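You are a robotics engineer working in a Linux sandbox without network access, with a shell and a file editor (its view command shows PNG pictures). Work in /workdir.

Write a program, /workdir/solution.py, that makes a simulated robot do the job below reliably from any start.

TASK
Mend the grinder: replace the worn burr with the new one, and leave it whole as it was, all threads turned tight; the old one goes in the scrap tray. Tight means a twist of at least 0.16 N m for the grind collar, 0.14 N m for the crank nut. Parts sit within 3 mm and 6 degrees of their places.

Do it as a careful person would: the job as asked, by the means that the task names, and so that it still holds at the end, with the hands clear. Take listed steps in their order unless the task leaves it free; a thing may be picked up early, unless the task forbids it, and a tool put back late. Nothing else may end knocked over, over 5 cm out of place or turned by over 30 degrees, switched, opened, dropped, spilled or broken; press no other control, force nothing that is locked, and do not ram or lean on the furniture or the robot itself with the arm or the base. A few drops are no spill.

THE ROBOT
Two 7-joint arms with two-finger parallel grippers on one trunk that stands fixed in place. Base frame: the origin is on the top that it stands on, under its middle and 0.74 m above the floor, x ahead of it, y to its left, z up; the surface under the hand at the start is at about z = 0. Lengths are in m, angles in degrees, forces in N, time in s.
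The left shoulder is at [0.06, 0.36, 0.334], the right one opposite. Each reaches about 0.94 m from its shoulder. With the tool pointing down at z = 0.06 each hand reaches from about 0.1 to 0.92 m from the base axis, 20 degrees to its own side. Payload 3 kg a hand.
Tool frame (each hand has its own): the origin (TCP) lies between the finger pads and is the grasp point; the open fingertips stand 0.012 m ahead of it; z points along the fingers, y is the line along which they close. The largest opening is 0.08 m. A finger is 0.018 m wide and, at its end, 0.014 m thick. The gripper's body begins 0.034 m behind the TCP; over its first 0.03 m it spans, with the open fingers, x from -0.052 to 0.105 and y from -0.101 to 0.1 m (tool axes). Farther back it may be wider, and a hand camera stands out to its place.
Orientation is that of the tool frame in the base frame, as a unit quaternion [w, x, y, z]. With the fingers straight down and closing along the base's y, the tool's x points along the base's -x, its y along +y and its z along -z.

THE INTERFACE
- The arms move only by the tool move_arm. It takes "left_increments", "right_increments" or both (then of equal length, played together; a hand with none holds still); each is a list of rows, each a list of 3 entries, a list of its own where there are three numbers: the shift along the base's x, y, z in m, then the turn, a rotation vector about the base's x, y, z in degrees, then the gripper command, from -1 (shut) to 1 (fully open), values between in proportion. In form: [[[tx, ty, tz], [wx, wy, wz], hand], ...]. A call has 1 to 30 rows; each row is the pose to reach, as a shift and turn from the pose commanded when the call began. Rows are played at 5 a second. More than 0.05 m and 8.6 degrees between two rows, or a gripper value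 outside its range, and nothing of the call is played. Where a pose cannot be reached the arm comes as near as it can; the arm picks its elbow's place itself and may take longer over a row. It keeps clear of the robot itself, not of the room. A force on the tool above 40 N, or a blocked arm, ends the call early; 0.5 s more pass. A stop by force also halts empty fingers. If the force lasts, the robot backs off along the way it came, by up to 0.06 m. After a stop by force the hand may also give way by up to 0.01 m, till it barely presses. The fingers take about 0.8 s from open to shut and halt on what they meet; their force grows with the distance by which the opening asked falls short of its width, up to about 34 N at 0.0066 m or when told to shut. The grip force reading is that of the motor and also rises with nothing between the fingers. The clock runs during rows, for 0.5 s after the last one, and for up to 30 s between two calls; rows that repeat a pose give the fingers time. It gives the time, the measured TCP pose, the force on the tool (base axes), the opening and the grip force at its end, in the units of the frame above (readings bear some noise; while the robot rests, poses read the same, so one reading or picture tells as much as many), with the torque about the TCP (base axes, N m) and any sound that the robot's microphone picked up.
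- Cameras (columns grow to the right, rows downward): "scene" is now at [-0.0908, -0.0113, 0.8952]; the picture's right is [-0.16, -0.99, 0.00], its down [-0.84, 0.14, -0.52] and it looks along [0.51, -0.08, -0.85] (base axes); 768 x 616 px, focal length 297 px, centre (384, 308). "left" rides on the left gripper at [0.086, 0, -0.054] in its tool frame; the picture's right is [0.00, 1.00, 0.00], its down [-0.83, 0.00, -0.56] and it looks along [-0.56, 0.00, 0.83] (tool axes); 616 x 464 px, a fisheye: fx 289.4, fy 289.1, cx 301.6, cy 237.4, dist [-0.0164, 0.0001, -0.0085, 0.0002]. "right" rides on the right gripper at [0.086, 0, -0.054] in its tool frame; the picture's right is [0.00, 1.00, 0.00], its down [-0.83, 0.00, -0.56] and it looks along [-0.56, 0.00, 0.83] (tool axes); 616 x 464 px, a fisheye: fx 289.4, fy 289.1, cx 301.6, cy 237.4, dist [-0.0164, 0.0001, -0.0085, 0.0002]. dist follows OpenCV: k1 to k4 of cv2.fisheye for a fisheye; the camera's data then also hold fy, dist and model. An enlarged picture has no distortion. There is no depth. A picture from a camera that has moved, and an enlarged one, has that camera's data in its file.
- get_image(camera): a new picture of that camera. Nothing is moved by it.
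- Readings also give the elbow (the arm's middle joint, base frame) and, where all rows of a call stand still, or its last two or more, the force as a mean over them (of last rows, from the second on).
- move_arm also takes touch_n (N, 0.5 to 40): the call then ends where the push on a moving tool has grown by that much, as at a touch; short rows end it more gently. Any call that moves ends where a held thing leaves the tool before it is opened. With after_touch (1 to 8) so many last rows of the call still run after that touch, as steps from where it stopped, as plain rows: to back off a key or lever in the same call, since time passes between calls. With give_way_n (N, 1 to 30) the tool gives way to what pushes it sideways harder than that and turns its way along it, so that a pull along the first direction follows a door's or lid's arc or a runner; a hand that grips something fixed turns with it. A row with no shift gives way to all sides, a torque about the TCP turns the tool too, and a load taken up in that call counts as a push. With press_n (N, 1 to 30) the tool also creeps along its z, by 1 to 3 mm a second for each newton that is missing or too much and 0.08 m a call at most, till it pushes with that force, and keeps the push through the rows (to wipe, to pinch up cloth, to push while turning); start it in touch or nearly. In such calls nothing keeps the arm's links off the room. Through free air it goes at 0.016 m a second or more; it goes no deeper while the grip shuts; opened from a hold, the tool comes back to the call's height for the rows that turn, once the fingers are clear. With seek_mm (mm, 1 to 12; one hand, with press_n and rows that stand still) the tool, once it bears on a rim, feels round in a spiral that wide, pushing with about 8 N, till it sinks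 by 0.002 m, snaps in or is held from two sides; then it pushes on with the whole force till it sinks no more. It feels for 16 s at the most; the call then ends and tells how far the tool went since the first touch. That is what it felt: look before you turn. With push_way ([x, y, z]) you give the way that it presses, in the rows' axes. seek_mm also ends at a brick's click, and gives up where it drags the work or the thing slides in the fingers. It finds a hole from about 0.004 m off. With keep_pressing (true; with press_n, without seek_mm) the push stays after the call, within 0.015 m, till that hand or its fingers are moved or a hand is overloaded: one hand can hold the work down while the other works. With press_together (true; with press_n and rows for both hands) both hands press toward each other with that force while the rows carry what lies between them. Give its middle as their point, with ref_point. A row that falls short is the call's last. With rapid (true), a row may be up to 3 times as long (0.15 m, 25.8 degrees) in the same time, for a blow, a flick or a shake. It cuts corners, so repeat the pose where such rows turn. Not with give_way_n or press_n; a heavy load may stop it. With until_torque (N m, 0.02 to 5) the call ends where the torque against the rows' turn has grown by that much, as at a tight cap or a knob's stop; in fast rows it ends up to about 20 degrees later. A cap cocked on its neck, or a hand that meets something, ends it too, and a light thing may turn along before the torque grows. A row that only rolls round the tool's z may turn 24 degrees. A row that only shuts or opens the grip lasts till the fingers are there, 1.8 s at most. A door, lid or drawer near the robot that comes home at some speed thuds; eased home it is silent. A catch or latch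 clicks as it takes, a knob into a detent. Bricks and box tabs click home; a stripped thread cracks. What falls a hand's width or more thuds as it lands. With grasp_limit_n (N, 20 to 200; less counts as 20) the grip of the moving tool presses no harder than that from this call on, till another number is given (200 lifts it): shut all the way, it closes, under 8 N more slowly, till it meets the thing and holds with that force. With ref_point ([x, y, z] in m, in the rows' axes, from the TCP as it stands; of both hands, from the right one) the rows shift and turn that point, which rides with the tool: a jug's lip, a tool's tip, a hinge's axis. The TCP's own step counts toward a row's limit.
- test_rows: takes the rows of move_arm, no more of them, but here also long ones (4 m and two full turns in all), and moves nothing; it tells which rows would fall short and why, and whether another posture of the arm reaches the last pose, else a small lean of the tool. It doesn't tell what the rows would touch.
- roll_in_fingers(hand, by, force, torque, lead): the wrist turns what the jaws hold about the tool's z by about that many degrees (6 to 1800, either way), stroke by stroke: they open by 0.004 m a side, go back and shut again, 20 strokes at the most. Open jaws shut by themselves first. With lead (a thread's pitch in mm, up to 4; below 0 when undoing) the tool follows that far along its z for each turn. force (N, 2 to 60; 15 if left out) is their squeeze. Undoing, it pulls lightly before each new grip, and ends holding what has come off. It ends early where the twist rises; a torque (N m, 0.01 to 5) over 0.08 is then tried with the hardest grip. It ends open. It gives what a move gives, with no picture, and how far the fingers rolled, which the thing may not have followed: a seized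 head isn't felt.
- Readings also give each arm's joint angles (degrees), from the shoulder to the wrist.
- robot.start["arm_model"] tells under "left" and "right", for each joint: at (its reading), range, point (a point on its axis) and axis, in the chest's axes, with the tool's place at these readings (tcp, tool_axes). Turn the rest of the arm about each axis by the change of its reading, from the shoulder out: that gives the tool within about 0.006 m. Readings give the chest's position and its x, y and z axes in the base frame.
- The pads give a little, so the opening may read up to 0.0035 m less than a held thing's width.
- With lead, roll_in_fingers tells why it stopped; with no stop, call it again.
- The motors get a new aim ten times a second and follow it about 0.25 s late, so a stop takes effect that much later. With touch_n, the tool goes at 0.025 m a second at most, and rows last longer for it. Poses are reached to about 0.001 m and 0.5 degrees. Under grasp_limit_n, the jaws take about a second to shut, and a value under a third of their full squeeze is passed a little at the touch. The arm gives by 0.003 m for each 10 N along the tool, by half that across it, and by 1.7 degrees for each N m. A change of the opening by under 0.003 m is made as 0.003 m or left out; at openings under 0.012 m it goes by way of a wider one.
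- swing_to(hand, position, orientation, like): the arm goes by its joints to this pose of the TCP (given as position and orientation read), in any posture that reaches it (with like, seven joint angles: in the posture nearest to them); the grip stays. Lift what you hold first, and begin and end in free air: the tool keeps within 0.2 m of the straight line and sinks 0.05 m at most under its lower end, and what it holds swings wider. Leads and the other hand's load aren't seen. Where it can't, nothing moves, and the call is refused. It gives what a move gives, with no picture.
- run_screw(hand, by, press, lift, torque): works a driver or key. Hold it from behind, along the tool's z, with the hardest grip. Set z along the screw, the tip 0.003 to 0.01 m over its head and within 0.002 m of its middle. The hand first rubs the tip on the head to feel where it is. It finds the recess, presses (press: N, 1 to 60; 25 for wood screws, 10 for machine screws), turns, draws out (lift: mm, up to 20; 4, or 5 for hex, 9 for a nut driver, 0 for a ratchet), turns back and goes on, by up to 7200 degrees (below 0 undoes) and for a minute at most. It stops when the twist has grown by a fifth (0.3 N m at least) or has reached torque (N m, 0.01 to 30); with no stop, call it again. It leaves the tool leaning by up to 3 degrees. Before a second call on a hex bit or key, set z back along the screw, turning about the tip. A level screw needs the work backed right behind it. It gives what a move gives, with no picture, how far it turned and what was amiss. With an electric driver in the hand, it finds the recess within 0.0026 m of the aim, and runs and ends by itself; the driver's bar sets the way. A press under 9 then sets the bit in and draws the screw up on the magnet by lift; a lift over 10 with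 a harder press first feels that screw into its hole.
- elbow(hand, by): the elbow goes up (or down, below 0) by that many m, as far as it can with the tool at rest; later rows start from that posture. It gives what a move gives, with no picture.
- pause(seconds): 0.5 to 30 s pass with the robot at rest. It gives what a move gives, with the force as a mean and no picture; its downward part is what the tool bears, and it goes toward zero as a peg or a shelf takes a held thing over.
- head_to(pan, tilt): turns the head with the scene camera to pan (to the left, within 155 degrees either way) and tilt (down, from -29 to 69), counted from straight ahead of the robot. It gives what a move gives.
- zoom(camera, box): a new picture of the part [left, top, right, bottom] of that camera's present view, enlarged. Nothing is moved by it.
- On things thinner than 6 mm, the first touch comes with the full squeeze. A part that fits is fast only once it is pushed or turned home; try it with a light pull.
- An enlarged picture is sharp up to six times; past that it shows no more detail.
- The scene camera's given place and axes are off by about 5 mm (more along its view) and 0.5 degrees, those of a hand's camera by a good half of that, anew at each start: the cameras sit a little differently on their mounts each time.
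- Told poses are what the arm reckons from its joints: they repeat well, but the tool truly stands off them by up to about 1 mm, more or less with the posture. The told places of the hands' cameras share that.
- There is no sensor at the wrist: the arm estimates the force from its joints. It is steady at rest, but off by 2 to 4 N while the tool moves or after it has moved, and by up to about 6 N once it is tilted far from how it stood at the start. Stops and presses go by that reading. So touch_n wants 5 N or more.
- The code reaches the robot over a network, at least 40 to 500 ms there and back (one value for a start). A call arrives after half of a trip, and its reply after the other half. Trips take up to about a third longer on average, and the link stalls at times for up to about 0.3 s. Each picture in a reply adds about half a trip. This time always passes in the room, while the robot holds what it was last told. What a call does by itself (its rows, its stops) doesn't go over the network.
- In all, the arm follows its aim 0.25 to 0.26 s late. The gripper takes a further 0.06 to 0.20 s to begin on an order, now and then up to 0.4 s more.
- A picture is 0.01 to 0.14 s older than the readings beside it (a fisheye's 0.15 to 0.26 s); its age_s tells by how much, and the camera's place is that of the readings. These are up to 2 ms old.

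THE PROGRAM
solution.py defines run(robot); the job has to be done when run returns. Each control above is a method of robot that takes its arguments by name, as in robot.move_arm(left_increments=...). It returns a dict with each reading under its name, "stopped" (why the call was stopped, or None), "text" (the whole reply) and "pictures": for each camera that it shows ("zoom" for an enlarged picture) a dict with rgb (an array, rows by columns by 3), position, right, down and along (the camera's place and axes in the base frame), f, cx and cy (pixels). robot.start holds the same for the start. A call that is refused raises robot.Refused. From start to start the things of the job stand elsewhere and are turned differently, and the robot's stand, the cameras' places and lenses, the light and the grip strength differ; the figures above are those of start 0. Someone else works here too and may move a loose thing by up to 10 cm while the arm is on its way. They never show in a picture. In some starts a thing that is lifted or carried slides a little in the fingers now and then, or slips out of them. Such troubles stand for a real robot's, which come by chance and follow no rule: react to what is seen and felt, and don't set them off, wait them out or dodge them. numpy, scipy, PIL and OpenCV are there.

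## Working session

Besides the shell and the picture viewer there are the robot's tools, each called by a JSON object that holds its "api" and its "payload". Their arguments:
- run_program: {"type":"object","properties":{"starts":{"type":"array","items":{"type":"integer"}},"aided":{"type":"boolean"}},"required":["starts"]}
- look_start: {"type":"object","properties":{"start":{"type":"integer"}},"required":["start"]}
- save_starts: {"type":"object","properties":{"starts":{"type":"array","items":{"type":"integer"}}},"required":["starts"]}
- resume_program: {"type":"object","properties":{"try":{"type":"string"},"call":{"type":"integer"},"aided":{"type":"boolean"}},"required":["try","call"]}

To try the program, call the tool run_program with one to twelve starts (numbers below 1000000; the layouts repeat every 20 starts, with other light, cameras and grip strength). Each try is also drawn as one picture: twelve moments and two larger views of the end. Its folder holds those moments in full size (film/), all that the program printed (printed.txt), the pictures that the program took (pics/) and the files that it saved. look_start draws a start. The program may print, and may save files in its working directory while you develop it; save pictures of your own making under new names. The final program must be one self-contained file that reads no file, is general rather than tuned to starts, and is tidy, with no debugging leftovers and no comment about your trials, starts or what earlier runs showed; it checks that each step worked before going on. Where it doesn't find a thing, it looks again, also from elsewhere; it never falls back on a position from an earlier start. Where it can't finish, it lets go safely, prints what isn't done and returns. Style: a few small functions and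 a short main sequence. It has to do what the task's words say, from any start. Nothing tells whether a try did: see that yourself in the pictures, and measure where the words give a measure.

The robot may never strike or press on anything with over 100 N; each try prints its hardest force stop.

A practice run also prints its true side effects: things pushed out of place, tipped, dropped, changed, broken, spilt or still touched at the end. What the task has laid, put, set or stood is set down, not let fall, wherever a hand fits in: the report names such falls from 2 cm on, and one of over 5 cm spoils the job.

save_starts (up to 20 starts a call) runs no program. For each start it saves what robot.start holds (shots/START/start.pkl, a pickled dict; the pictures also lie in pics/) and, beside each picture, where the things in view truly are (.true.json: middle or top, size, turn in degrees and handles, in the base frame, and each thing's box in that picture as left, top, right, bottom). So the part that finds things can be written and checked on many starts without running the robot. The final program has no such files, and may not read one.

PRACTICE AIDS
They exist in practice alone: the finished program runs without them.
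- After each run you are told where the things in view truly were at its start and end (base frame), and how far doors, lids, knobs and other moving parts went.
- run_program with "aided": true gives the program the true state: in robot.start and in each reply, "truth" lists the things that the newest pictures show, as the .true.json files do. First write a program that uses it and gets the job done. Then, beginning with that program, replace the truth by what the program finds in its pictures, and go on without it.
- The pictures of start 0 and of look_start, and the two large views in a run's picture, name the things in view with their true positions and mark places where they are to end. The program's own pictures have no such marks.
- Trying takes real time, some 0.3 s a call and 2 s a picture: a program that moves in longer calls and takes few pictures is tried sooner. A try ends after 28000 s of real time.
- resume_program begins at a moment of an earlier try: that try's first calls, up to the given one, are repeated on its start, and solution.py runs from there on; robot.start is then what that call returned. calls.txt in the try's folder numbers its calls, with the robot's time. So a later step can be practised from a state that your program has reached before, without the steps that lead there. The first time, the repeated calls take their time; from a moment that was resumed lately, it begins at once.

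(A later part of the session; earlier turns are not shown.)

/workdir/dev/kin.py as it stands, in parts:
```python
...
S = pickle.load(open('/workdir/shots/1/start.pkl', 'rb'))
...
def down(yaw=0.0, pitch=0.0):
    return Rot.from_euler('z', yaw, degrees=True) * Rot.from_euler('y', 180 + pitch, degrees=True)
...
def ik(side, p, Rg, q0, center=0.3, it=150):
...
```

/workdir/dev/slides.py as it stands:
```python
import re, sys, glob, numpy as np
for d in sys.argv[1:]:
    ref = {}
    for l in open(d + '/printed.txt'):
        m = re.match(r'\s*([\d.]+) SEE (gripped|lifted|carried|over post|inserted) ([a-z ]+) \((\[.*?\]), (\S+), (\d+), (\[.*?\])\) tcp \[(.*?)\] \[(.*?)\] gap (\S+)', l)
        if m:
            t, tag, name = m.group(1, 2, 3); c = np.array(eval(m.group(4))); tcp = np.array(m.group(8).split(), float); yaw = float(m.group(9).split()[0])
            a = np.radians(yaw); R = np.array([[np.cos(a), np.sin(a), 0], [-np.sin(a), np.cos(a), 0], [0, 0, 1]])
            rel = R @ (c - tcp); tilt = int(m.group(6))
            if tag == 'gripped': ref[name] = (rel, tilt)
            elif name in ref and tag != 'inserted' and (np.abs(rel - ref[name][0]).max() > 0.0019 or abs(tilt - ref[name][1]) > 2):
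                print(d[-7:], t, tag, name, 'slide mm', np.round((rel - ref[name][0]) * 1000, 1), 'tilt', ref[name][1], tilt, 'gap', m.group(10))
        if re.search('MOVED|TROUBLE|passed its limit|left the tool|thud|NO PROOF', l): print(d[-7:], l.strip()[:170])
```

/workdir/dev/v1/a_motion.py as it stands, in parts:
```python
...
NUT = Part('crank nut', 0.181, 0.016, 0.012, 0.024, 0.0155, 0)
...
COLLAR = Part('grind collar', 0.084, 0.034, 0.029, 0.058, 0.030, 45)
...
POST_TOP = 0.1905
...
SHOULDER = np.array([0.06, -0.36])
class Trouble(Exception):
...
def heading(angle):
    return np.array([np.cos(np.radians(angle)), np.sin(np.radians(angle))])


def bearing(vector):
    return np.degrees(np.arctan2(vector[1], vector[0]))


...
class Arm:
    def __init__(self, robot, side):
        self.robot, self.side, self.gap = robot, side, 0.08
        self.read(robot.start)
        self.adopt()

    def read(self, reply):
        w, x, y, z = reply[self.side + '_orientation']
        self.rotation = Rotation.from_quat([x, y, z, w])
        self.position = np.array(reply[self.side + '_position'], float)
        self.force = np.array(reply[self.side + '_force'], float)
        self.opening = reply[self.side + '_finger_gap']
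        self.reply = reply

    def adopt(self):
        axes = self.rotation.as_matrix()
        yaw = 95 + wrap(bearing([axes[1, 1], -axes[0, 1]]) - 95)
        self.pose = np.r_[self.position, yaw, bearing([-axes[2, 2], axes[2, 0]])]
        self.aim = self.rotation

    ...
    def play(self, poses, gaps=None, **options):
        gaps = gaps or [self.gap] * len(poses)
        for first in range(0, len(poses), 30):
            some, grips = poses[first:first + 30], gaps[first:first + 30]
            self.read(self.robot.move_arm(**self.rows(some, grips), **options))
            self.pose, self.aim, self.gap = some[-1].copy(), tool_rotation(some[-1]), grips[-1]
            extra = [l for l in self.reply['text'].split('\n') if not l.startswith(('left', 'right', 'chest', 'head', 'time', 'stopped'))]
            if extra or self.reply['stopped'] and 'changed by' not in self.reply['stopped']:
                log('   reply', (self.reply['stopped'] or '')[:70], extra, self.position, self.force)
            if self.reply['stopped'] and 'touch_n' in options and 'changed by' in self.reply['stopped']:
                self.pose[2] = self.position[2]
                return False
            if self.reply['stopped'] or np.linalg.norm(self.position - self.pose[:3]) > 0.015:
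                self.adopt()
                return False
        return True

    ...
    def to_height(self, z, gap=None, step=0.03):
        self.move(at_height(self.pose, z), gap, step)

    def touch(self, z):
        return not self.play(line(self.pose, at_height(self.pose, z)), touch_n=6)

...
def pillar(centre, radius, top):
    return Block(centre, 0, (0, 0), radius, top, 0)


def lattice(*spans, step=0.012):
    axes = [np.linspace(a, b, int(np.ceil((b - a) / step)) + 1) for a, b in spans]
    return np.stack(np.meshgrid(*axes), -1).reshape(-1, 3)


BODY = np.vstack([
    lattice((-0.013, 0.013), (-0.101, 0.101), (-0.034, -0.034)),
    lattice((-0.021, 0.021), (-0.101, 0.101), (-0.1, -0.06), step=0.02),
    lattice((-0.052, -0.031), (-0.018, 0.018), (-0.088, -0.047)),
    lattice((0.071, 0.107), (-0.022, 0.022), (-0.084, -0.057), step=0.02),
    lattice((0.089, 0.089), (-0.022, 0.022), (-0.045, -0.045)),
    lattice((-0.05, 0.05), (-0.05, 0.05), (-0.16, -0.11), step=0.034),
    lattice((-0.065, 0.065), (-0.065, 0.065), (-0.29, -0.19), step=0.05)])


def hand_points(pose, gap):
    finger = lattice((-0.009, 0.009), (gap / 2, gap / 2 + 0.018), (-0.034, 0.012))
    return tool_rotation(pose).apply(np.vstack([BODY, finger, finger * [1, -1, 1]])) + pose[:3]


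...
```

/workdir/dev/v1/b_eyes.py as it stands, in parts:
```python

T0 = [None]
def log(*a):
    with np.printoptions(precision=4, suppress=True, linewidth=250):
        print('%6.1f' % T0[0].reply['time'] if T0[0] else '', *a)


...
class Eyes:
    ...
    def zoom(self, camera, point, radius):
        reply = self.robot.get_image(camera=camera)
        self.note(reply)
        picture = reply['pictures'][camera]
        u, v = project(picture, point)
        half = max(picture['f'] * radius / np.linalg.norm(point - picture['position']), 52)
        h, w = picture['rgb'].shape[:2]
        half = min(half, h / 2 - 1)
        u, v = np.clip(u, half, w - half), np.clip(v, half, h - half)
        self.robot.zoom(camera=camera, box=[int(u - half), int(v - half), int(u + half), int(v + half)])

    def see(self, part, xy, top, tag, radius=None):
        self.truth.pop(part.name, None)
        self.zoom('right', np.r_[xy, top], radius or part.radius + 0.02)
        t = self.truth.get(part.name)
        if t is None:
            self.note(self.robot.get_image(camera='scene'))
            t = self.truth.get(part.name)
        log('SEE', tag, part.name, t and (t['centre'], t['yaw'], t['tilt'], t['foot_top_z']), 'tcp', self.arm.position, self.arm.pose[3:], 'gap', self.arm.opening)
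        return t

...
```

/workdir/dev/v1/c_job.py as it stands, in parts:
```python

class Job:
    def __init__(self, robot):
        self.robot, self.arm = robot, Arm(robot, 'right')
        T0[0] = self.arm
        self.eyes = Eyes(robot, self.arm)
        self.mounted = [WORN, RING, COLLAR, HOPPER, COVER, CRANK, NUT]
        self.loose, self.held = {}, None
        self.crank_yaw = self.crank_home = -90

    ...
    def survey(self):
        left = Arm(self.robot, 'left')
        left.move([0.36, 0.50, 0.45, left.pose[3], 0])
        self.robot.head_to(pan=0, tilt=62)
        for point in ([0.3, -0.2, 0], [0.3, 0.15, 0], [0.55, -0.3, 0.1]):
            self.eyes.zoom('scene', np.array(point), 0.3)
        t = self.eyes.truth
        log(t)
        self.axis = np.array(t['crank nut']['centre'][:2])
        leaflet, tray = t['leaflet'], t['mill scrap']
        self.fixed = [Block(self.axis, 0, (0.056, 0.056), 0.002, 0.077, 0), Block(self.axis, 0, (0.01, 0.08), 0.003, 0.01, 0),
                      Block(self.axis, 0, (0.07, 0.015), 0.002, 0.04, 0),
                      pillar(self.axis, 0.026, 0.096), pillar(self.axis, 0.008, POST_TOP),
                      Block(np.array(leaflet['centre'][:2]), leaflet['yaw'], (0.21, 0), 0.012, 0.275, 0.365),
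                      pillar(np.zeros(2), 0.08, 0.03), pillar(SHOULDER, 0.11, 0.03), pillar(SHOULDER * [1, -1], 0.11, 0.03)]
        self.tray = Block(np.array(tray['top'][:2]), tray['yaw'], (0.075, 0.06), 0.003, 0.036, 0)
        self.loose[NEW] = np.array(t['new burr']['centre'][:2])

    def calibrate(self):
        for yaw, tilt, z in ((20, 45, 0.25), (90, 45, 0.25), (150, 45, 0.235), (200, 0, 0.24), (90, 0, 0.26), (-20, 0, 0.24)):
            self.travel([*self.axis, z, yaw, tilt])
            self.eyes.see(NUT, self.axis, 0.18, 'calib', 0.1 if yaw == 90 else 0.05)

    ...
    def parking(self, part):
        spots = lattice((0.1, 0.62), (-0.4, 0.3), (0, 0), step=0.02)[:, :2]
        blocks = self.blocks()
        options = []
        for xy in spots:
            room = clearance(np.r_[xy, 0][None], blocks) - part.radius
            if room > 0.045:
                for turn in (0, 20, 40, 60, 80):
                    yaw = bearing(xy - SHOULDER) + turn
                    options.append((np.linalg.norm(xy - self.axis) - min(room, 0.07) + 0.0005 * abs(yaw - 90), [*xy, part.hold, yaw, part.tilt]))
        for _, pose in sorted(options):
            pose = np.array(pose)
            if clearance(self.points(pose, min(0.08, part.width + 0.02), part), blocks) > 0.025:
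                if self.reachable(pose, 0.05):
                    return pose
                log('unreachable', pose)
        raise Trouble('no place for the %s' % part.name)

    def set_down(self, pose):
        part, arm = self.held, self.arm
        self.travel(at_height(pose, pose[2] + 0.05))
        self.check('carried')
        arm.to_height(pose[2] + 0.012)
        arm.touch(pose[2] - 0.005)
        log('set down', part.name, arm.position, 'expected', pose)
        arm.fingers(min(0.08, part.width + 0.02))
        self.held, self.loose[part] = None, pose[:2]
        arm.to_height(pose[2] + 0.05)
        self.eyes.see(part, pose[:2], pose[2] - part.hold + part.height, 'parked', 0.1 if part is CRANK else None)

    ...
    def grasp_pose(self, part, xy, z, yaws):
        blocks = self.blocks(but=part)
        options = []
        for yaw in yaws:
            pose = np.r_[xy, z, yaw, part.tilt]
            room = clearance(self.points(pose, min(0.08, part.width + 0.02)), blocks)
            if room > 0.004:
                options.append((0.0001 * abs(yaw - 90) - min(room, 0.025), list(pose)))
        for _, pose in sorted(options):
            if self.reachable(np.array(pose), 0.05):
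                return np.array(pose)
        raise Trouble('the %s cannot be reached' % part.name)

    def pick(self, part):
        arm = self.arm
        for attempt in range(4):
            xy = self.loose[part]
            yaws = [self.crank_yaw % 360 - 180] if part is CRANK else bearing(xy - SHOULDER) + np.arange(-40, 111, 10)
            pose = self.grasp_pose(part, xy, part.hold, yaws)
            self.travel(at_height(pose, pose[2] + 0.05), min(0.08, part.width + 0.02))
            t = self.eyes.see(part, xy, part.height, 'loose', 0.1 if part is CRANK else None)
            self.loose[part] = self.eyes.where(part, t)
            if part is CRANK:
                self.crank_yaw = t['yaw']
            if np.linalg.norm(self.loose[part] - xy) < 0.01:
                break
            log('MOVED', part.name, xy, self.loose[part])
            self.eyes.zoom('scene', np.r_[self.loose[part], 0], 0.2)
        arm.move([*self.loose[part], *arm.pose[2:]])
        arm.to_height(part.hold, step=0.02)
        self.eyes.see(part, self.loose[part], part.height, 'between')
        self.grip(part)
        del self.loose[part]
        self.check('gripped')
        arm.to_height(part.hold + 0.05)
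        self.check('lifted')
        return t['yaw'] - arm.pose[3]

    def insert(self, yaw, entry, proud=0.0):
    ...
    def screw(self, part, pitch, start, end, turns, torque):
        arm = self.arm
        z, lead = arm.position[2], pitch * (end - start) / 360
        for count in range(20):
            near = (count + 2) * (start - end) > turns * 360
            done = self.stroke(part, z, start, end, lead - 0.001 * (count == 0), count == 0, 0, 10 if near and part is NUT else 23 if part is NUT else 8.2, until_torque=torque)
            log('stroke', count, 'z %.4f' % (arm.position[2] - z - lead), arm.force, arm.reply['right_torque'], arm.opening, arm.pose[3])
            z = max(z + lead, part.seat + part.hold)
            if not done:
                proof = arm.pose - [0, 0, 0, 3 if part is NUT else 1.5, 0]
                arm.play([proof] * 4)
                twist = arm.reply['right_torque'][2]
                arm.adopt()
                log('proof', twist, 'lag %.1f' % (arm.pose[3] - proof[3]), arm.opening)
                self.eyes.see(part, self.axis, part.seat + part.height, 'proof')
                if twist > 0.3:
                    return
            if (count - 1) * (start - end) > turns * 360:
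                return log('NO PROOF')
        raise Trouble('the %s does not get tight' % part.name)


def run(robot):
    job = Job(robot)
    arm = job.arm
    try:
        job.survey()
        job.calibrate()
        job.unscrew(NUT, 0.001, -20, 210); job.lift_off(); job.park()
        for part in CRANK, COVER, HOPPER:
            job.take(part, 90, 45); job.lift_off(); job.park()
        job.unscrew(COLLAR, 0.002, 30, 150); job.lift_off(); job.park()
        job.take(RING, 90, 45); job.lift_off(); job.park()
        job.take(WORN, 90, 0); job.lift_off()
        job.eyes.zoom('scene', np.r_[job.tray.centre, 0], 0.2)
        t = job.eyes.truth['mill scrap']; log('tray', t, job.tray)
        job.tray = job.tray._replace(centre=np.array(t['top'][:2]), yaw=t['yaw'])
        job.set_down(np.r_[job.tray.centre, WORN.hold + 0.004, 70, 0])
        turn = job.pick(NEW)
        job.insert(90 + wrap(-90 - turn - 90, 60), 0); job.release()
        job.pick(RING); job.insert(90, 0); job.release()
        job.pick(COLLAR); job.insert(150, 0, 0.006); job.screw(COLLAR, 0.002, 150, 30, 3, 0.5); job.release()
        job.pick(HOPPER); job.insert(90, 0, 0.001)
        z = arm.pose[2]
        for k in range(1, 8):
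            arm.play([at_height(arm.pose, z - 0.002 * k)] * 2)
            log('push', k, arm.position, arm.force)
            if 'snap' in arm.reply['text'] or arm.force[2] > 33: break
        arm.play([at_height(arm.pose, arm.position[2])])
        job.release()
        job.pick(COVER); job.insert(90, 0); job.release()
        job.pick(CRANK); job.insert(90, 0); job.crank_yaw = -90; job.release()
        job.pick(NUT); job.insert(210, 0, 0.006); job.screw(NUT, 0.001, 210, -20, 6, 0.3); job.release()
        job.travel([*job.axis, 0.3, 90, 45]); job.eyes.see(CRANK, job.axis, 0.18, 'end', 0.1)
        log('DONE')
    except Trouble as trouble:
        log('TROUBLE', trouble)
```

View /workdir/runs/019_start13/film.png

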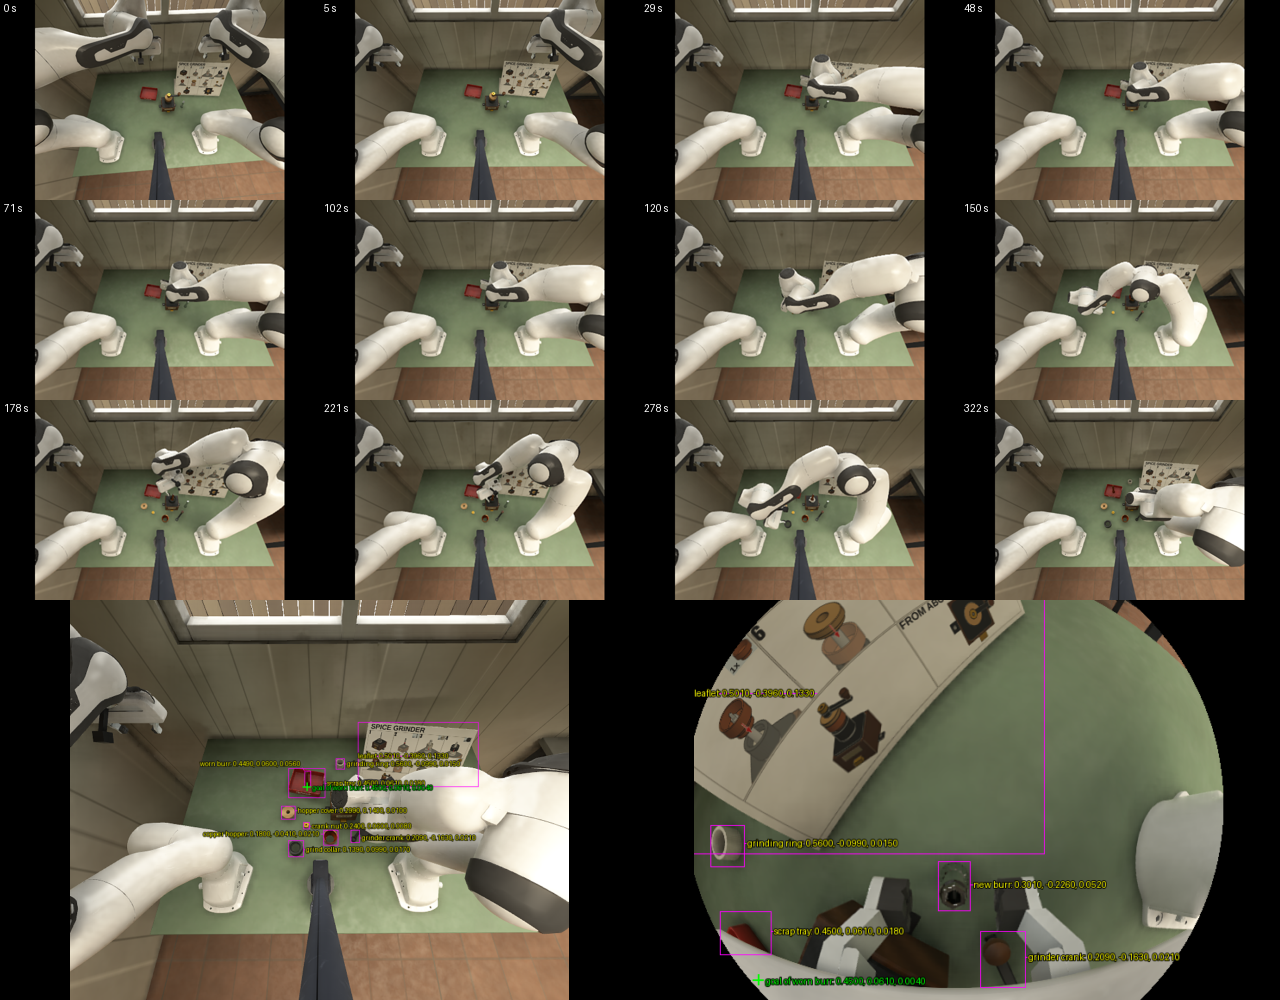

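```bash
cd /workdir && python3 - <<'E'
import sys; sys.path.insert(0,'dev')
from kin import *
np.set_printoptions(precision=0, suppress=True, linewidth=200)
rng=np.array(S['arm_model']['right']['range']); print(rng.T)
B=np.array([0.06,-0.36])
for tilt in (0,45,-30):
  print('tilt',tilt)
  for r in (0.2,0.26,0.32,0.4,0.5,0.6,0.7):
    out=[]
    a=50; p=np.r_[B+r*np.array([np.cos(np.radians(a)),np.sin(np.radians(a))]),0.03]
    for rel in (-60,-30,0,30,60,90,120):
        q=np.array(S['arm_model']['right']['at'])
        q,_,_,_=ik('right',p+[0,0,0.1],down(a+rel/2,tilt/2),q,it=60)
        q,e,mg,pts=ik('right',p,down(a+rel,tilt),q,it=80)
        j=np.argmin(np.minimum(q-rng[:,0],rng[:,1]-q))+1
        out.append('%4s'%('x' if e>0.002 else '%d/%d'%(mg,j))+' q3%4d'%q[2])
    print(r,' | '.join(out))
E
grep -h unreach runs/019_start*/printed.txt | tr -d '[]' | python3 -c "
import sys,numpy as np,collections
c=collections.Counter()
for l in sys.stdin:
    x,y,z,yaw,t=map(float,l.split()[2:7]); d=np.array([x-0.06,y+0.36]); c[(int(t),round(np.hypot(*d)/0.05)*5,round(yaw-np.degrees(np.arctan2(d[1],d[0]))),'near pole' if np.hypot(x,y)<0.25 else '')]+=1
print(sorted(c.items()))"
```

```text
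[[-164.  -99. -164.    6. -164.  -33. -209.]
 [ 164.   99.  164.  174.  164.  179.  119.]]
tilt 0
0.2    x q3 164 |    x q3 164 |    x q3  -2 |    x q3-164 |    x q3-164 |    x q3-164 |    x q3-159
0.26  7/4 q3   2 |  7/4 q3   3 |  7/4 q3   3 |  7/4 q3   2 |  0/4 q3 -24 |  7/4 q3   0 |  7/4 q3   0
0.32  9/4 q3  -3 |  8/4 q3   1 | 11/4 q3  12 | 11/4 q3  12 |  7/4 q3   0 |  9/4 q3   2 | 12/4 q3  15
0.4 21/4 q3 -10 | 20/4 q3   4 | 21/4 q3  13 | 21/4 q3  12 | 21/4 q3   9 | 21/4 q3  11 | 22/4 q3  15
0.5 39/4 q3 -11 | 38/4 q3   4 | 39/4 q3  12 | 39/4 q3  13 | 39/4 q3  13 | 39/4 q3  17 | 40/4 q3  23
0.6 60/4 q3 -12 | 59/4 q3   2 | 59/4 q3   9 | 59/4 q3  11 | 60/4 q3  14 | 59/2 q3  19 | 57/2 q3  26
0.7 47/2 q3 -12 | 48/2 q3   1 | 48/2 q3   7 | 47/2 q3   9 | 47/2 q3  12 | 46/2 q3  16 | 45/2 q3  21
tilt 45
0.2  9/4 q3   9 | 13/4 q3  15 | 15/4 q3  18 | 14/4 q3  21 | 10/4 q3  20 |  5/4 q3  14 |    x q3   3
0.26 18/4 q3   3 | 23/4 q3   8 | 25/4 q3  11 | 24/4 q3  14 | 19/4 q3  14 | 12/4 q3  11 |  6/4 q3   1
0.32 28/4 q3   4 | 34/4 q3   6 | 37/4 q3   9 | 35/4 q3  10 | 28/4 q3  10 | 21/4 q3   7 | 14/4 q3  -3
0.4 41/4 q3   6 | 49/4 q3   7 | 53/4 q3   8 | 50/4 q3   9 | 42/4 q3   8 | 33/4 q3   3 | 25/4 q3  -6
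0.5 59/2 q3   6 | 54/2 q3   6 | 52/2 q3   6 | 54/2 q3   7 | 59/2 q3   6 | 50/4 q3   2 | 41/4 q3  -7
0.6 46/2 q3   4 | 38/2 q3   3 | 33/2 q3   3 | 37/2 q3   3 | 46/2 q3   4 | 55/2 q3   2 | 58/4 q3  -7
0.7 20/2 q3   3 |    x q3  16 |    x q3   0 |    x q3 -18 | 19/2 q3  -3 | 40/2 q3   0 | 49/2 q3  -4
tilt -30
0.2    x q3-150 |    x q3 -99 |    x q3-101 |    x q3-153 |    x q3 -93 |  1/4 q3-126 |  5/4 q3-117
0.26  8/4 q3 132 |    x q3-121 |    x q3 164 |    x q3-145 |  3/4 q3 108 |  9/4 q3-122 | 14/4 q3-115
0.32  4/4 q3 134 |    x q3  89 |  7/5 q3 -56 | 13/4 q3 -30 | 14/4 q3  -7 | 17/4 q3  -4 | 20/4 q3   5
0.4    x q3  71 |    x q3 -22 |    x q3   1 |  0/6 q3  36 | 26/4 q3  12 | 28/4 q3   9 | 33/4 q3  15
0.5 35/4 q3 -46 | 11/6 q3 -24 |  1/6 q3  -2 | 12/6 q3  32 | 34/4 q3  46 | 42/4 q3  31 | 51/4 q3  29
0.6 43/2 q3 -46 | 23/6 q3 -28 | 14/6 q3  -7 | 23/6 q3  25 | 44/6 q3  41 | 51/2 q3  35 | 48/2 q3  32
0.7 36/2 q3 -43 | 35/6 q3 -25 | 27/6 q3   0 | 35/6 q3  27 | 43/2 q3  33 | 41/2 q3  25 | 34/2 q3  19
[((0, 20, 0, ''), 1), ((0, 20, 0, 'near pole'), 2), ((45, 20, 40, 'near pole'), 4), ((45, 20, 60, 'near pole'), 1), ((45, 40, 80, 'near pole'), 1), ((45, 45, 0, 'near pole'), 12), ((45, 45, 20, 'near pole'), 14), ((45, 45, 60, 'near pole'), 1), ((45, 45, 80, 'near pole'), 2), ((45, 50, 0, 'near pole'), 13), ((45, 50, 20, 'near pole'), 15), ((45, 50, 40, ''), 1), ((45, 50, 40, 'near pole'), 12), ((45, 50, 60, ''), 2), ((45, 50, 60, 'near pole'), 9), ((45, 50, 80, ''), 2), ((45, 50, 80, 'near pole'), 6), ((45, 55, 0, ''), 3), ((45, 55, 20, ''), 7), ((45, 55, 20, 'near pole'), 1), ((45, 55, 40, ''), 2), ((45, 55, 80, ''), 1), ((45, 55, 80, 'near pole'), 1), ((45, 70, 0, ''), 1), ((45, 70, 20, ''), 2), ((45, 70, 40, ''), 1), ((45, 70, 60, ''), 1), ((45, 75, 0, ''), 7), ((45, 75, 20,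 ''), 5), ((45, 75, 40, ''), 9), ((45, 75, 60, ''), 4), ((45, 75, 80, ''), 1), ((45, 80, 20, ''), 2), ((45, 80, 40, ''), 3)]
```

```bash
cd /workdir/dev/v1 && python3 - <<'E'
s=open('a_motion.py').read()
a=s.index('BODY = '); b=s.index('def hand_points')
s=s[:a]+'''BODY = np.vstack([
    lattice((-0.013, 0.013), (-0.101, 0.101), (-0.034, -0.034)),
    lattice((-0.025, 0.025), (-0.101, 0.101), (-0.1, -0.055), step=0.016),
    lattice((-0.052, -0.031), (-0.018, 0.018), (-0.088, -0.047)),
    lattice((0.071, 0.107), (-0.022, 0.022), (-0.084, -0.057), step=0.015),
    lattice((0.089, 0.089), (-0.022, 0.022), (-0.045, -0.045)),
    lattice((-0.05, 0.05), (-0.05, 0.05), (-0.17, -0.1), step=0.017),
    lattice((-0.065, 0.065), (-0.065, 0.065), (-0.29, -0.19), step=0.033)])


'''+s[b:]
s=s.replace("'time', 'stopped'))]","'time', 'stopped', 'stops so far'))]")
s=s.replace("""            self.adopt()
            raise Trouble('the arm did""","""            log('short', self.position, self.reply['right_joint angles'], self.reply['text'][-300:])
            self.adopt()
            raise Trouble('the arm did""")
open('a_motion.py','w').write(s)
s=open('b_eyes.py').read()
s=s.replace("print('%6.1f' % T0[0].reply['time'] if T0[0] else '', *a)","print('%6.1f' % T0[0].reply['time'] if T0[0] else '', *a, file=LOG, flush=True)")
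s=s.replace("T0 = [None]","T0 = [None]\nLOG = open('log.txt', 'w')\nZOOM = False")
s=s.replace("        picture = reply['pictures'][camera]\n","        if not ZOOM: return\n        picture = reply['pictures'][camera]\n")
s=s.replace("'gap', self.arm.opening)","'gap', self.arm.opening, self.arm.reply['right_joint angles'])")
open('b_eyes.py','w').write(s)
s=open('c_job.py').read()
s=s.replace("pillar(self.axis, 0.008, POST_TOP)","pillar(self.axis, 0.014, POST_TOP + 0.01)")
s=s.replace("options.append((np.linalg.norm(xy - self.axis) - min(room, 0.07) + 0.0005 * abs(yaw - 90), [*xy, part.hold, yaw, part.tilt]))",
"pose = [*xy, part.hold, yaw, part.tilt]\n                    options.append((np.linalg.norm(xy - self.axis) - min(room, 0.07) + strain(pose), pose))")
s=s.replace("options.append((0.0001 * abs(yaw - 90) - min(room, 0.025), list(pose)))","options.append((strain(pose) - 10 * min(room, 0.03), list(pose)))")
s=s.replace("class Job:",'''def strain(pose):
    reach = np.linalg.norm(pose[:2] - SHOULDER)
    wrist = pose[:2] + 0.21 * np.sin(np.radians(pose[4])) * heading(pose[3])
    shortfalls = (0.35 - np.linalg.norm(wrist - SHOULDER), 0.3 - reach, np.linalg.norm(wrist - SHOULDER) - 0.74,
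                  0.24 - np.linalg.norm(wrist), 0.32 - np.linalg.norm(wrist - SHOULDER * [1, -1]))
    return 4 * np.maximum(shortfalls, 0).sum() + 0.0007 * abs(pose[3] - bearing(pose[:2] - SHOULDER) - 20)


class Job:''')
s=s.replace("for turn in (0, 20, 40, 60, 80):","for turn in (-40, -20, 0, 20, 40, 60, 80):")
s=s.replace("""        arm.to_height(pose[2] + 0.012)
        arm.touch(pose[2] - 0.005)""","""        arm.to_height(pose[2] + 0.008)
        arm.touch(pose[2] - 0.0015)""")
s=s.replace("        job.calibrate()\n","")
s=s.replace("0.002, 30, 150)","0.002, 25, 140)").replace("job.insert(150, 0, 0.006); job.screw(COLLAR, 0.002, 150, 30","job.insert(140, 0, 0.006); job.screw(COLLAR, 0.002, 140, 25")
s=s.replace("        self.eyes.see(part, self.loose[part], part.height, 'between')\n","")
s=s.replace("log('DONE')","log('DONE'); print('DONE')").replace("log('TROUBLE', trouble)","log('TROUBLE', trouble); print('TROUBLE', trouble); job.eyes.zoom('scene', np.zeros(3), 1); log(job.eyes.truth)")
s=s.replace("3 if part is NUT else 1.5","3")
s=s.replace("        log(t)\n","")
open('c_job.py','w').write(s)
E
sed -i "s#/printed.txt#/log.txt#" ../slides.py
cat a_motion.py b_eyes.py c_job.py > ../../solution.py && cd /tmp && python3 -c "import sys; sys.path.insert(0,'/workdir'); import solution; print(len(solution.BODY))"; grep -h "proof" /workdir/runs/019_start{4,5}/printed.txt | grep -v SEE | head -12; grep -h -B3 "NO PROOF" /workdir/runs/019_start{4,5}/printed.txt | cut -c1-150
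```

```text
884
 557.4 proof -0.13 lag 0.7 0.0573
 563.3 proof -0.06 lag 0.6 0.0573
 570.0 proof 0.12 lag 0.5 0.0575
 771.8 proof 0.31 lag 0.7 0.0233
 468.0 proof 0.3 lag 0.7 0.0573
 475.8 proof 0.15 lag 0.2 0.0573
 481.6 proof 0.15 lag 0.6 0.0573
 487.2 proof 0.04 lag 0.7 0.0573
 647.7 proof 0.29 lag 0.7 0.0243
 653.9 proof 0.65 lag 0.8 0.0234
 568.3 stroke 11 z 0.0006 [-3.1  1.4 -0.8] [0.05, 0.13, -0.24] 0.0575 142.2273590088702
 570.0 proof 0.12 lag 0.5 0.0575
 570.0 SEE proof grind collar ([0.37, 0.05, 0.101], -84.0, 0, [0.084, 0.118]) tcp [0.3709 0.0492 0.1139] [141.1987  44.875 ] gap 0.0575
 570.0 NO PROOF
--
 485.8 stroke 11 z 0.0013 [-1.4  2.  -0.4] [0.07, 0.14, -0.28] 0.0573 145.0877707633335
 487.2 proof 0.04 lag 0.7 0.0573
 487.2 SEE proof grind collar ([0.37, -0.1, 0.101], -81.0, 0, [0.084, 0.118]) tcp [ 0.3686 -0.0994  0.1146] [144.2795  44.7725] gap 0.0573
 487.2 NO PROOF
```

{"api": "run_program", "payload": {"starts": [14,15,16,17,18,19,22,23,27,29,30,33], "aided": true}}

```text
start 14: the program ran to its end; ended at 342 s after 155 calls; force stops 0; side effects: mill ring is still touched; picture: runs/020_start14/film.png
truly, at the start (base frame, m): new burr middle [0.417, -0.034, 0.052], turned -172.0 degrees; hopper cover middle [0.32, -0.05, 0.155], turned -90.0 degrees; grinder crank middle [0.32, -0.088, 0.188], turned -90.0 degrees; grind collar middle [0.32, -0.05, 0.101], turned -90.0 degrees; copper hopper middle [0.32, -0.05, 0.131], turned -90.0 degrees; crank nut middle [0.32, -0.05, 0.189], turned -90.0 degrees; worn burr middle [0.32, -0.05, 0.128], turned -90.0 degrees; mill scrap top [0.446, 0.17, 0.004], turned -61.0 degrees; scrap tray middle [0.446, 0.17, 0.018], turned -61.0 degrees; leaflet middle [0.503,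 -0.431, 0.133], turned -89.0 degrees
truly, at the end (base frame, m): new burr middle [0.417, -0.034, 0.052], turned -172.0 degrees; grinding ring middle [0.568, -0.134, 0.245], turned -136.0 degrees; hopper cover middle [0.58, -0.02, 0.01], turned -107.0 degrees; grinder crank middle [0.468, -0.101, 0.021], turned -147.0 degrees; grind collar middle [0.62, 0.081, 0.017], turned -37.0 degrees; copper hopper middle [0.24, 0.2, 0.021], turned -148.0 degrees; crank nut middle [0.24, 0.1, 0.008], turned -84.0 degrees; worn burr middle [0.32, -0.05, 0.128], turned -90.0 degrees; mill scrap top [0.446, 0.17, 0.004], turned -61.0 degrees; leaflet middle [0.503, -0.431, 0.133], turned -89.0 degrees; scrap tray middle [0.446, 0.17, 0.018], turned -61.0 degrees
TROUBLE the arm did not get to [ 0.6   -0.14   0.262 42.166 45.   ]

start 15: the program ran to its end; ended at 324 s after 155 calls; force stops 0; side effects: mill ring is still touched; picture: runs/020_start15/film.png
truly, at the start (base frame, m): new burr middle [0.273, 0.008, 0.052], turned 136.0 degrees; hopper cover middle [0.27, -0.1, 0.155], turned -90.0 degrees; grinder crank middle [0.27, -0.138, 0.188], turned -90.0 degrees; grind collar middle [0.27, -0.1, 0.101], turned -90.0 degrees; copper hopper middle [0.27, -0.1, 0.131], turned -90.0 degrees; crank nut middle [0.27, -0.1, 0.189], turned -90.0 degrees; worn burr middle [0.27, -0.1, 0.128], turned -90.0 degrees; mill scrap top [0.161, 0.146, 0.004], turned -123.0 degrees; leaflet middle [0.453, -0.446, 0.133], turned -90.0 degrees
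truly, at the end (base frame, m): new burr middle [0.273, 0.008, 0.052], turned 136.0 degrees; grinding ring middle [0.489, -0.051, 0.244], turned -152.0 degrees; hopper cover middle [0.5, -0.12, 0.01], turned -151.0 degrees; grinder crank middle [0.381, 0.002, 0.021], turned -89.0 degrees; grind collar middle [0.48, 0.04, 0.017], turned -93.0 degrees; copper hopper middle [0.321, 0.121, 0.021], turned -139.0 degrees; crank nut middle [0.441, -0.04, 0.008], turned -98.0 degrees; worn burr middle [0.27, -0.1, 0.128], turned -90.0 degrees; mill scrap top [0.161, 0.146, 0.004], turned -123.0 degrees; leaflet middle [0.453, -0.446, 0.133], turned -90.0 degrees
TROUBLE the arm did not get to [ 5.6000e-01 -4.0000e-02  2.6200e-01  1.2619e+01  4.5000e+01]

start 16: the program ran to its end; ended at 104 s after 37 calls; force stops 0; side effects: none; picture: runs/020_start16/film.png
truly, at the start (base frame, m): new burr middle [0.339, -0.052, 0.052], turned -130.0 degrees; hopper cover middle [0.27, 0.0, 0.155], turned -90.0 degrees; grinder crank middle [0.27, -0.038, 0.188], turned -90.0 degrees; grind collar middle [0.27, 0.0, 0.101], turned -90.0 degrees; copper hopper middle [0.27, 0.0, 0.131], turned -90.0 degrees; crank nut middle [0.27, 0.0, 0.189], turned -90.0 degrees; mill scrap top [0.199, 0.232, 0.004], turned -111.0 degrees; leaflet middle [0.422, -0.331, 0.133], turned -87.0 degrees
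truly, at the end (base frame, m): new burr middle [0.339, -0.052, 0.052], turned -130.0 degrees; hopper cover middle [0.27, 0.0, 0.155], turned -90.0 degrees; grinder crank middle [0.27, -0.039, 0.187], turned -90.0 degrees; grind collar middle [0.27, 0.0, 0.101], turned -90.0 degrees; copper hopper middle [0.27, 0.0, 0.131], turned -90.0 degrees; crank nut middle [0.536, 0.084, 0.008], turned -112.0 degrees; worn burr middle [0.27, 0.0, 0.128], turned -90.0 degrees; mill scrap top [0.199, 0.232, 0.004], turned -111.0 degrees; scrap tray middle [0.199, 0.232, 0.018], turned -111.0 degrees; leaflet middle [0.422, -0.331, 0.133], turned -87.0 degrees
TROUBLE the arm did not get to [ 0.42   0.08   0.242 70.711  0.   ]

start 17: the program ran to its end; ended at 391 s after 206 calls; force stops 0; side effects: mill burr is still touched; picture: runs/020_start17/film.png
truly, at the start (base frame, m): new burr middle [0.548, -0.069, 0.052], turned -104.0 degrees; hopper cover middle [0.42, -0.1, 0.155], turned -90.0 degrees; grinder crank middle [0.42, -0.138, 0.188], turned -90.0 degrees; grind collar middle [0.42, -0.1, 0.101], turned -90.0 degrees; copper hopper middle [0.42, -0.1, 0.131], turned -90.0 degrees; crank nut middle [0.42, -0.1, 0.189], turned -90.0 degrees; mill scrap top [0.513, 0.117, 0.004], turned -87.0 degrees; scrap tray middle [0.513, 0.117, 0.018], turned -87.0 degrees; leaflet middle [0.569, -0.471, 0.133], turned -103.0 degrees
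truly, at the end (base frame, m): new burr middle [0.42, -0.1, 0.128], turned -93.0 degrees; grinding ring middle [0.36, -0.32, 0.015], turned -132.0 degrees; hopper cover middle [0.62, -0.14, 0.01], turned -158.0 degrees; grinder crank middle [0.214, -0.117, 0.021], turned -100.0 degrees; grind collar middle [0.3, 0.14, 0.017], turned -110.0 degrees; copper hopper middle [0.22, 0.02, 0.021], turned -133.0 degrees; crank nut middle [0.32, 0.04, 0.008], turned -89.0 degrees; worn burr middle [0.513, 0.117, 0.056], turned -110.0 degrees; mill scrap top [0.513, 0.117, 0.004], turned -87.0 degrees; scrap tray middle [0.513, 0.117, 0.018], turned -87.0 degrees; leaflet middle [0.569, -0.471, 0.133], turned -103.0 degrees
TROUBLE the new burr does not go in

start 18: the program ran to its end; ended at 330 s after 195 calls; force stops 0; side effects: none; picture: runs/020_start18/film.png
truly, at the start (base frame, m): new burr middle [0.286, -0.362, 0.052], turned 56.0 degrees; hopper cover middle [0.32, -0.05, 0.155], turned -90.0 degrees; grinder crank middle [0.32, -0.088, 0.188], turned -90.0 degrees; grind collar middle [0.32, -0.05, 0.101], turned -90.0 degrees; copper hopper middle [0.32, -0.05, 0.131], turned -90.0 degrees; crank nut middle [0.32, -0.05, 0.189], turned -90.0 degrees; mill scrap top [0.343, 0.283, 0.004], turned -119.0 degrees; leaflet middle [0.523, -0.351, 0.133], turned -72.0 degrees
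truly, at the end (base frame, m): new burr middle [0.313, -0.362, 0.017], turned -88.0 degrees; grinding ring middle [0.4, 0.081, 0.015], turned -108.0 degrees; hopper cover middle [0.5, 0.12, 0.01], turned -72.0 degrees; grinder crank middle [0.507, -0.061, 0.021], turned -146.0 degrees; grind collar middle [0.62, 0.061, 0.017], turned -41.0 degrees; copper hopper middle [0.239, 0.1, 0.021], turned -131.0 degrees; crank nut middle [0.48, 0.021, 0.008], turned -92.0 degrees; worn burr middle [0.342, 0.283, 0.056], turned -109.0 degrees; mill scrap top [0.343, 0.283, 0.004], turned -119.0 degrees; leaflet middle [0.523, -0.351, 0.133], turned -72.0 degrees
TROUBLE the arm did not get to [ 3.20000e-01 -5.00000e-02  3.14000e-01  1.13493e+02  4.50000e+01]

start 19: the program ran to its end; ended at 149 s after 76 calls; force stops 0; side effects: mill cover is still touched; pressed on garden room south wall with the arm or base; picture: runs/020_start19/film.png
truly, at the start (base frame, m): new burr middle [0.122, -0.244, 0.052], turned -70.0 degrees; hopper cover middle [0.32, -0.1, 0.155], turned -90.0 degrees; grinder crank middle [0.32, -0.138, 0.188], turned -90.0 degrees; grind collar middle [0.32, -0.1, 0.101], turned -90.0 degrees; copper hopper middle [0.32, -0.1, 0.131], turned -90.0 degrees; crank nut middle [0.32, -0.1, 0.189], turned -90.0 degrees; mill scrap top [0.303, 0.104, 0.004], turned -68.0 degrees; leaflet middle [0.521, -0.461, 0.133], turned -69.0 degrees
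truly, at the end (base frame, m): new burr middle [0.122, -0.244, 0.052], turned -70.0 degrees; hopper cover middle [0.571, -0.136, 0.249], turned -136.0 degrees; grinder crank middle [0.451, -0.025, 0.021], turned -140.0 degrees; grind collar middle [0.32, -0.1, 0.101], turned -90.0 degrees; copper hopper middle [0.32, -0.1, 0.131], turned -90.0 degrees; crank nut middle [0.5, -0.101, 0.008], turned -109.0 degrees; worn burr middle [0.32, -0.1, 0.128], turned -90.0 degrees; mill scrap top [0.303, 0.104, 0.004], turned -68.0 degrees; leaflet middle [0.521, -0.461, 0.133], turned -69.0 degrees; scrap tray middle [0.303, 0.104, 0.018], turned -68.0 degrees
TROUBLE the arm did not get to [ 0.6   -0.14   0.25  42.166 45.   ]

start 22: the program ran to its end; ended at 321 s after 179 calls; force stops 0; side effects: none; picture: runs/020_start22/film.png
truly, at the start (base frame, m): new burr middle [0.392, -0.12, 0.052], turned 82.0 degrees; hopper cover middle [0.37, 0.0, 0.155], turned -90.0 degrees; grinder crank middle [0.37, -0.038, 0.188], turned -90.0 degrees; grind collar middle [0.37, 0.0, 0.101], turned -90.0 degrees; copper hopper middle [0.37, 0.0, 0.131], turned -90.0 degrees; crank nut middle [0.37, 0.0, 0.189], turned -90.0 degrees; mill scrap top [0.527, 0.251, 0.004], turned -78.0 degrees; leaflet middle [0.641, -0.284, 0.133], turned -96.0 degrees; scrap tray middle [0.527, 0.251, 0.018], turned -78.0 degrees
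truly, at the end (base frame, m): new burr middle [0.392, -0.12, 0.052], turned 82.0 degrees; grinding ring middle [0.18, -0.12, 0.015], turned -116.0 degrees; hopper cover middle [0.28, 0.22, 0.01], turned -151.0 degrees; grinder crank middle [0.283, 0.086, 0.021], turned -116.0 degrees; grind collar middle [0.34, -0.28, 0.017], turned -122.0 degrees; copper hopper middle [0.621, 0.02, 0.021], turned -66.0 degrees; crank nut middle [0.54, 0.061, 0.008], turned -102.0 degrees; worn burr middle [0.528, 0.251, 0.056], turned -110.0 degrees; mill scrap top [0.527, 0.251, 0.004], turned -78.0 degrees; scrap tray middle [0.527, 0.251, 0.018], turned -78.0 degrees
TROUBLE the new burr cannot be reached

start 23: the program ran to its end; ended at 172 s after 96 calls; force stops 0; side effects: mill hopper is still touched; picture: runs/020_start23/film.png
truly, at the start (base frame, m): new burr middle [0.293, -0.278, 0.052], turned 117.0 degrees; hopper cover middle [0.32, -0.1, 0.155], turned -90.0 degrees; grinder crank middle [0.32, -0.138, 0.188], turned -90.0 degrees; grind collar middle [0.32, -0.1, 0.101], turned -90.0 degrees; copper hopper middle [0.32, -0.1, 0.131], turned -90.0 degrees; crank nut middle [0.32, -0.1, 0.189], turned -90.0 degrees; worn burr middle [0.32, -0.1, 0.128], turned -90.0 degrees; mill scrap top [0.402, 0.139, 0.004], turned -93.0 degrees; leaflet middle [0.511, -0.448, 0.133], turned -103.0 degrees
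truly, at the end (base frame, m): new burr middle [0.293, -0.278, 0.052], turned 117.0 degrees; grinding ring middle [0.32, -0.1, 0.091], turned -90.0 degrees; hopper cover middle [0.201, 0.041, 0.01], turned -129.0 degrees; grinder crank middle [0.484, -0.013, 0.021], turned -162.0 degrees; grind collar middle [0.32, -0.1, 0.101], turned -90.0 degrees; copper hopper middle [0.569, -0.137, 0.252], turned -135.0 degrees; crank nut middle [0.5, -0.101, 0.008], turned -104.0 degrees; worn burr middle [0.32, -0.1, 0.128], turned -90.0 degrees; mill scrap top [0.402, 0.139, 0.004], turned -93.0 degrees; leaflet middle [0.511, -0.448, 0.133], turned -103.0 degrees; scrap tray middle [0.402, 0.139, 0.018], turned -93.0 degrees
TROUBLE the arm did not get to [ 0.6   -0.14   0.258 42.166 45.   ]

start 27: the program ran to its end; ended at 342 s after 187 calls; force stops 0; side effects: none; picture: runs/020_start27/film.png
truly, at the start (base frame, m): new burr middle [0.275, 0.019, 0.052], turned -39.0 degrees; hopper cover middle [0.32, -0.05, 0.155], turned -90.0 degrees; grinder crank middle [0.32, -0.088, 0.188], turned -90.0 degrees; grind collar middle [0.32, -0.05, 0.101], turned -90.0 degrees; copper hopper middle [0.32, -0.05, 0.131], turned -90.0 degrees; crank nut middle [0.32, -0.05, 0.189], turned -90.0 degrees; worn burr middle [0.32, -0.05, 0.128], turned -90.0 degrees; mill scrap top [0.355, 0.25, 0.004], turned -88.0 degrees; leaflet middle [0.496, -0.336, 0.133], turned -82.0 degrees
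truly, at the end (base frame, m): new burr middle [0.275, 0.019, 0.052], turned -39.0 degrees; grinding ring middle [0.24, -0.4, 0.015], turned 128.0 degrees; hopper cover middle [0.16, 0.12, 0.01], turned -142.0 degrees; grinder crank middle [0.548, 0.043, 0.021], turned -78.0 degrees; grind collar middle [0.14, -0.14, 0.017], turned -46.0 degrees; copper hopper middle [0.56, 0.18, 0.021], turned -53.0 degrees; crank nut middle [0.48, 0.02, 0.008], turned -103.0 degrees; worn burr middle [0.355, 0.251, 0.056], turned -110.0 degrees; mill scrap top [0.355, 0.25, 0.004], turned -88.0 degrees; scrap tray middle [0.355, 0.25, 0.018], turned -88.0 degrees
TROUBLE the new burr cannot be reached

start 29: the program ran to its end; ended at 833 s after 383 calls; force stops 0; side effects: none; picture: runs/020_start29/film.png
truly, at the start (base frame, m): new burr middle [0.118, -0.193, 0.052], turned 59.0 degrees; hopper cover middle [0.37, -0.05, 0.155], turned -90.0 degrees; grinder crank middle [0.37, -0.088, 0.188], turned -90.0 degrees; grind collar middle [0.37, -0.05, 0.101], turned -90.0 degrees; copper hopper middle [0.37, -0.05, 0.131], turned -90.0 degrees; crank nut middle [0.37, -0.05, 0.189], turned -90.0 degrees; worn burr middle [0.37, -0.05, 0.128], turned -90.0 degrees; mill scrap top [0.505, 0.149, 0.004], turned -94.0 degrees; leaflet middle [0.564, -0.331, 0.133], turned -92.0 degrees; scrap tray middle [0.505, 0.149, 0.018], turned -94.0 degrees
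truly, at the end (base frame, m): hopper cover middle [0.37, -0.05, 0.155], turned -90.0 degrees; grinder crank middle [0.371, -0.088, 0.188], turned -90.0 degrees; grind collar middle [0.37, -0.05, 0.101], turned -7.0 degrees; copper hopper middle [0.37, -0.05, 0.131], turned -90.0 degrees; crank nut middle [0.37, -0.05, 0.189], turned 172.0 degrees; worn burr middle [0.505, 0.149, 0.056], turned -108.0 degrees; mill scrap top [0.505, 0.149, 0.004], turned -94.0 degrees; scrap tray middle [0.505, 0.149, 0.018], turned -94.0 degrees; leaflet middle [0.564, -0.331, 0.133], turned -92.0 degrees
DONE

start 30: the program ran to its end; ended at 672 s after 387 calls; force stops 0; side effects: none; picture: runs/020_start30/film.png
truly, at the start (base frame, m): new burr middle [0.359, 0.065, 0.052], turned -89.0 degrees; hopper cover middle [0.27, 0.05, 0.155], turned -90.0 degrees; grinder crank middle [0.27, 0.012, 0.188], turned -90.0 degrees; grind collar middle [0.27, 0.05, 0.101], turned -90.0 degrees; copper hopper middle [0.27, 0.05, 0.131], turned -90.0 degrees; crank nut middle [0.27, 0.05, 0.189], turned -90.0 degrees; mill scrap top [0.371, 0.292, 0.004], turned -78.0 degrees; leaflet middle [0.505, -0.241, 0.133], turned -76.0 degrees; scrap tray middle [0.371, 0.292, 0.018], turned -78.0 degrees
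truly, at the end (base frame, m): new burr middle [0.27, 0.05, 0.128], turned -30.0 degrees; hopper cover middle [0.27, 0.05, 0.155], turned -80.0 degrees; grinder crank middle [0.27, 0.011, 0.188], turned -90.0 degrees; grind collar middle [0.27, 0.05, 0.101], turned -1.0 degrees; copper hopper middle [0.27, 0.05, 0.131], turned -125.0 degrees; crank nut middle [0.27, 0.05, 0.189], turned 58.0 degrees; worn burr middle [0.372, 0.292, 0.056], turned -109.0 degrees; mill scrap top [0.371, 0.292, 0.004], turned -78.0 degrees; scrap tray middle [0.371, 0.292, 0.018], turned -78.0 degrees; leaflet middle [0.505, -0.241, 0.133], turned -76.0 degrees
DONE

start 33: the program ran to its end; ended at 110 s after 56 calls; force stops 1, the hardest at 40 N; side effects: mill crank is still touched; picture: runs/020_start33/film.png
truly, at the start (base frame, m): new burr middle [0.301, -0.226, 0.052], turned 144.0 degrees; hopper cover middle [0.32, -0.1, 0.155], turned -90.0 degrees; grinder crank middle [0.32, -0.138, 0.188], turned -90.0 degrees; grind collar middle [0.32, -0.1, 0.101], turned -90.0 degrees; copper hopper middle [0.32, -0.1, 0.131], turned -90.0 degrees; crank nut middle [0.32, -0.1, 0.189], turned -90.0 degrees; worn burr middle [0.32, -0.1, 0.128], turned -90.0 degrees; mill scrap top [0.45, 0.061, 0.004], turned -102.0 degrees; leaflet middle [0.501, -0.396, 0.133], turned -96.0 degrees
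truly, at the end (base frame, m): new burr middle [0.301, -0.226, 0.052], turned 144.0 degrees; hopper cover middle [0.32, -0.1, 0.155], turned -90.0 degrees; grinder crank middle [0.527, -0.102, 0.247], turned -147.0 degrees; grind collar middle [0.32, -0.1, 0.101], turned -90.0 degrees; copper hopper middle [0.32, -0.1, 0.131], turned -90.0 degrees; crank nut middle [0.24, 0.059, 0.008], turned -93.0 degrees; worn burr middle [0.32, -0.1, 0.128], turned -90.0 degrees; mill scrap top [0.45, 0.061, 0.004], turned -102.0 degrees; scrap tray middle [0.45, 0.061, 0.018], turned -102.0 degrees; leaflet middle [0.501, -0.396, 0.133], turned -96.0 degrees
TROUBLE the arm did not get to [ 0.58  -0.08   0.243 28.301 45.   ]
```

```bash
cd /workdir; python3 dev/slides.py runs/020_start*
```

```text
start14 341.3 TROUBLE the arm did not get to [ 0.6   -0.14   0.262 42.166 45.   ]
start15 323.7 TROUBLE the arm did not get to [ 5.6000e-01 -4.0000e-02  2.6200e-01  1.2619e+01  4.5000e+01]
start16 103.3    reply stopped in row 13 (right hand): the held thing left the tool; the comm ['heard: thud'] [0.3732 0.0546 0.2418] [-1.9 -2.1  0.1]
start16 heard: thud
start16 stopped in row 13 (right hand): the held thing left the tool; the commanded pose is now the measured one
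start16 103.3 TROUBLE the arm did not get to [ 0.42   0.08   0.242 70.711  0.   ]
start17 356.0 over post new burr slide mm [ 0.5  0.7 -3.5] tilt 0 0 gap 0.0146
start17 390.7 TROUBLE the new burr does not go in
start18 109.4 lifted grinder crank slide mm [ -2.8   0.3 -11.6] tilt 5 13 gap 0.0229
start18 114.8 carried grinder crank slide mm [ -3.3   0.8 -10.8] tilt 5 13 gap 0.0229
start18 135.0 carried hopper cover slide mm [ 0.1 -0.2 -5.3] tilt 0 2 gap 0.0557
start18 329.9    reply stopped in row 6 (right hand): the held thing left the tool; the comma ['heard: thud'] [ 0.2956 -0.274   0.314 ] [-0.5 -2.2 -0.9]
start18 heard: thud
start18 stopped in row 6 (right hand): the held thing left the tool; the commanded pose is now the measured one
start18 329.9 TROUBLE the arm did not get to [ 3.20000e-01 -5.00000e-02  3.14000e-01  1.13493e+02  4.50000e+01]
start19 148.7 TROUBLE the arm did not get to [ 0.6   -0.14   0.25  42.166 45.   ]
start22 320.7 TROUBLE the new burr cannot be reached
start23 171.8 TROUBLE the arm did not get to [ 0.6   -0.14   0.258 42.166 45.   ]
start27 279.6 lifted grind collar slide mm [ 0.6 -1.  -2.9] tilt 0 0 gap 0.0574
start27 286.3 carried grind collar slide mm [ 0.5 -0.6 -3.3] tilt 0 0 gap 0.0574
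start27 341.6 TROUBLE the new burr cannot be reached
start29 590.9 NO PROOF
start30 497.1 MOVED copper hopper [0.56 0.18] [0.541 0.264]
start30 499.0 MOVED copper hopper [0.541 0.264] [0.538 0.276]
start33 109.7    reply stopped in row 8 (right hand): the force on the tool passed its limit  ['the right wrist leant on something, up to 165 N', 'hardest press of base, trunk or
start33 stopped in row 8 (right hand): the force on the tool passed its limit at 40 N (the readings are from after the stop); the commanded pose is now the measured one
start33 109.7 TROUBLE the arm did not get to [ 0.58  -0.08   0.243 28.301 45.   ]
```

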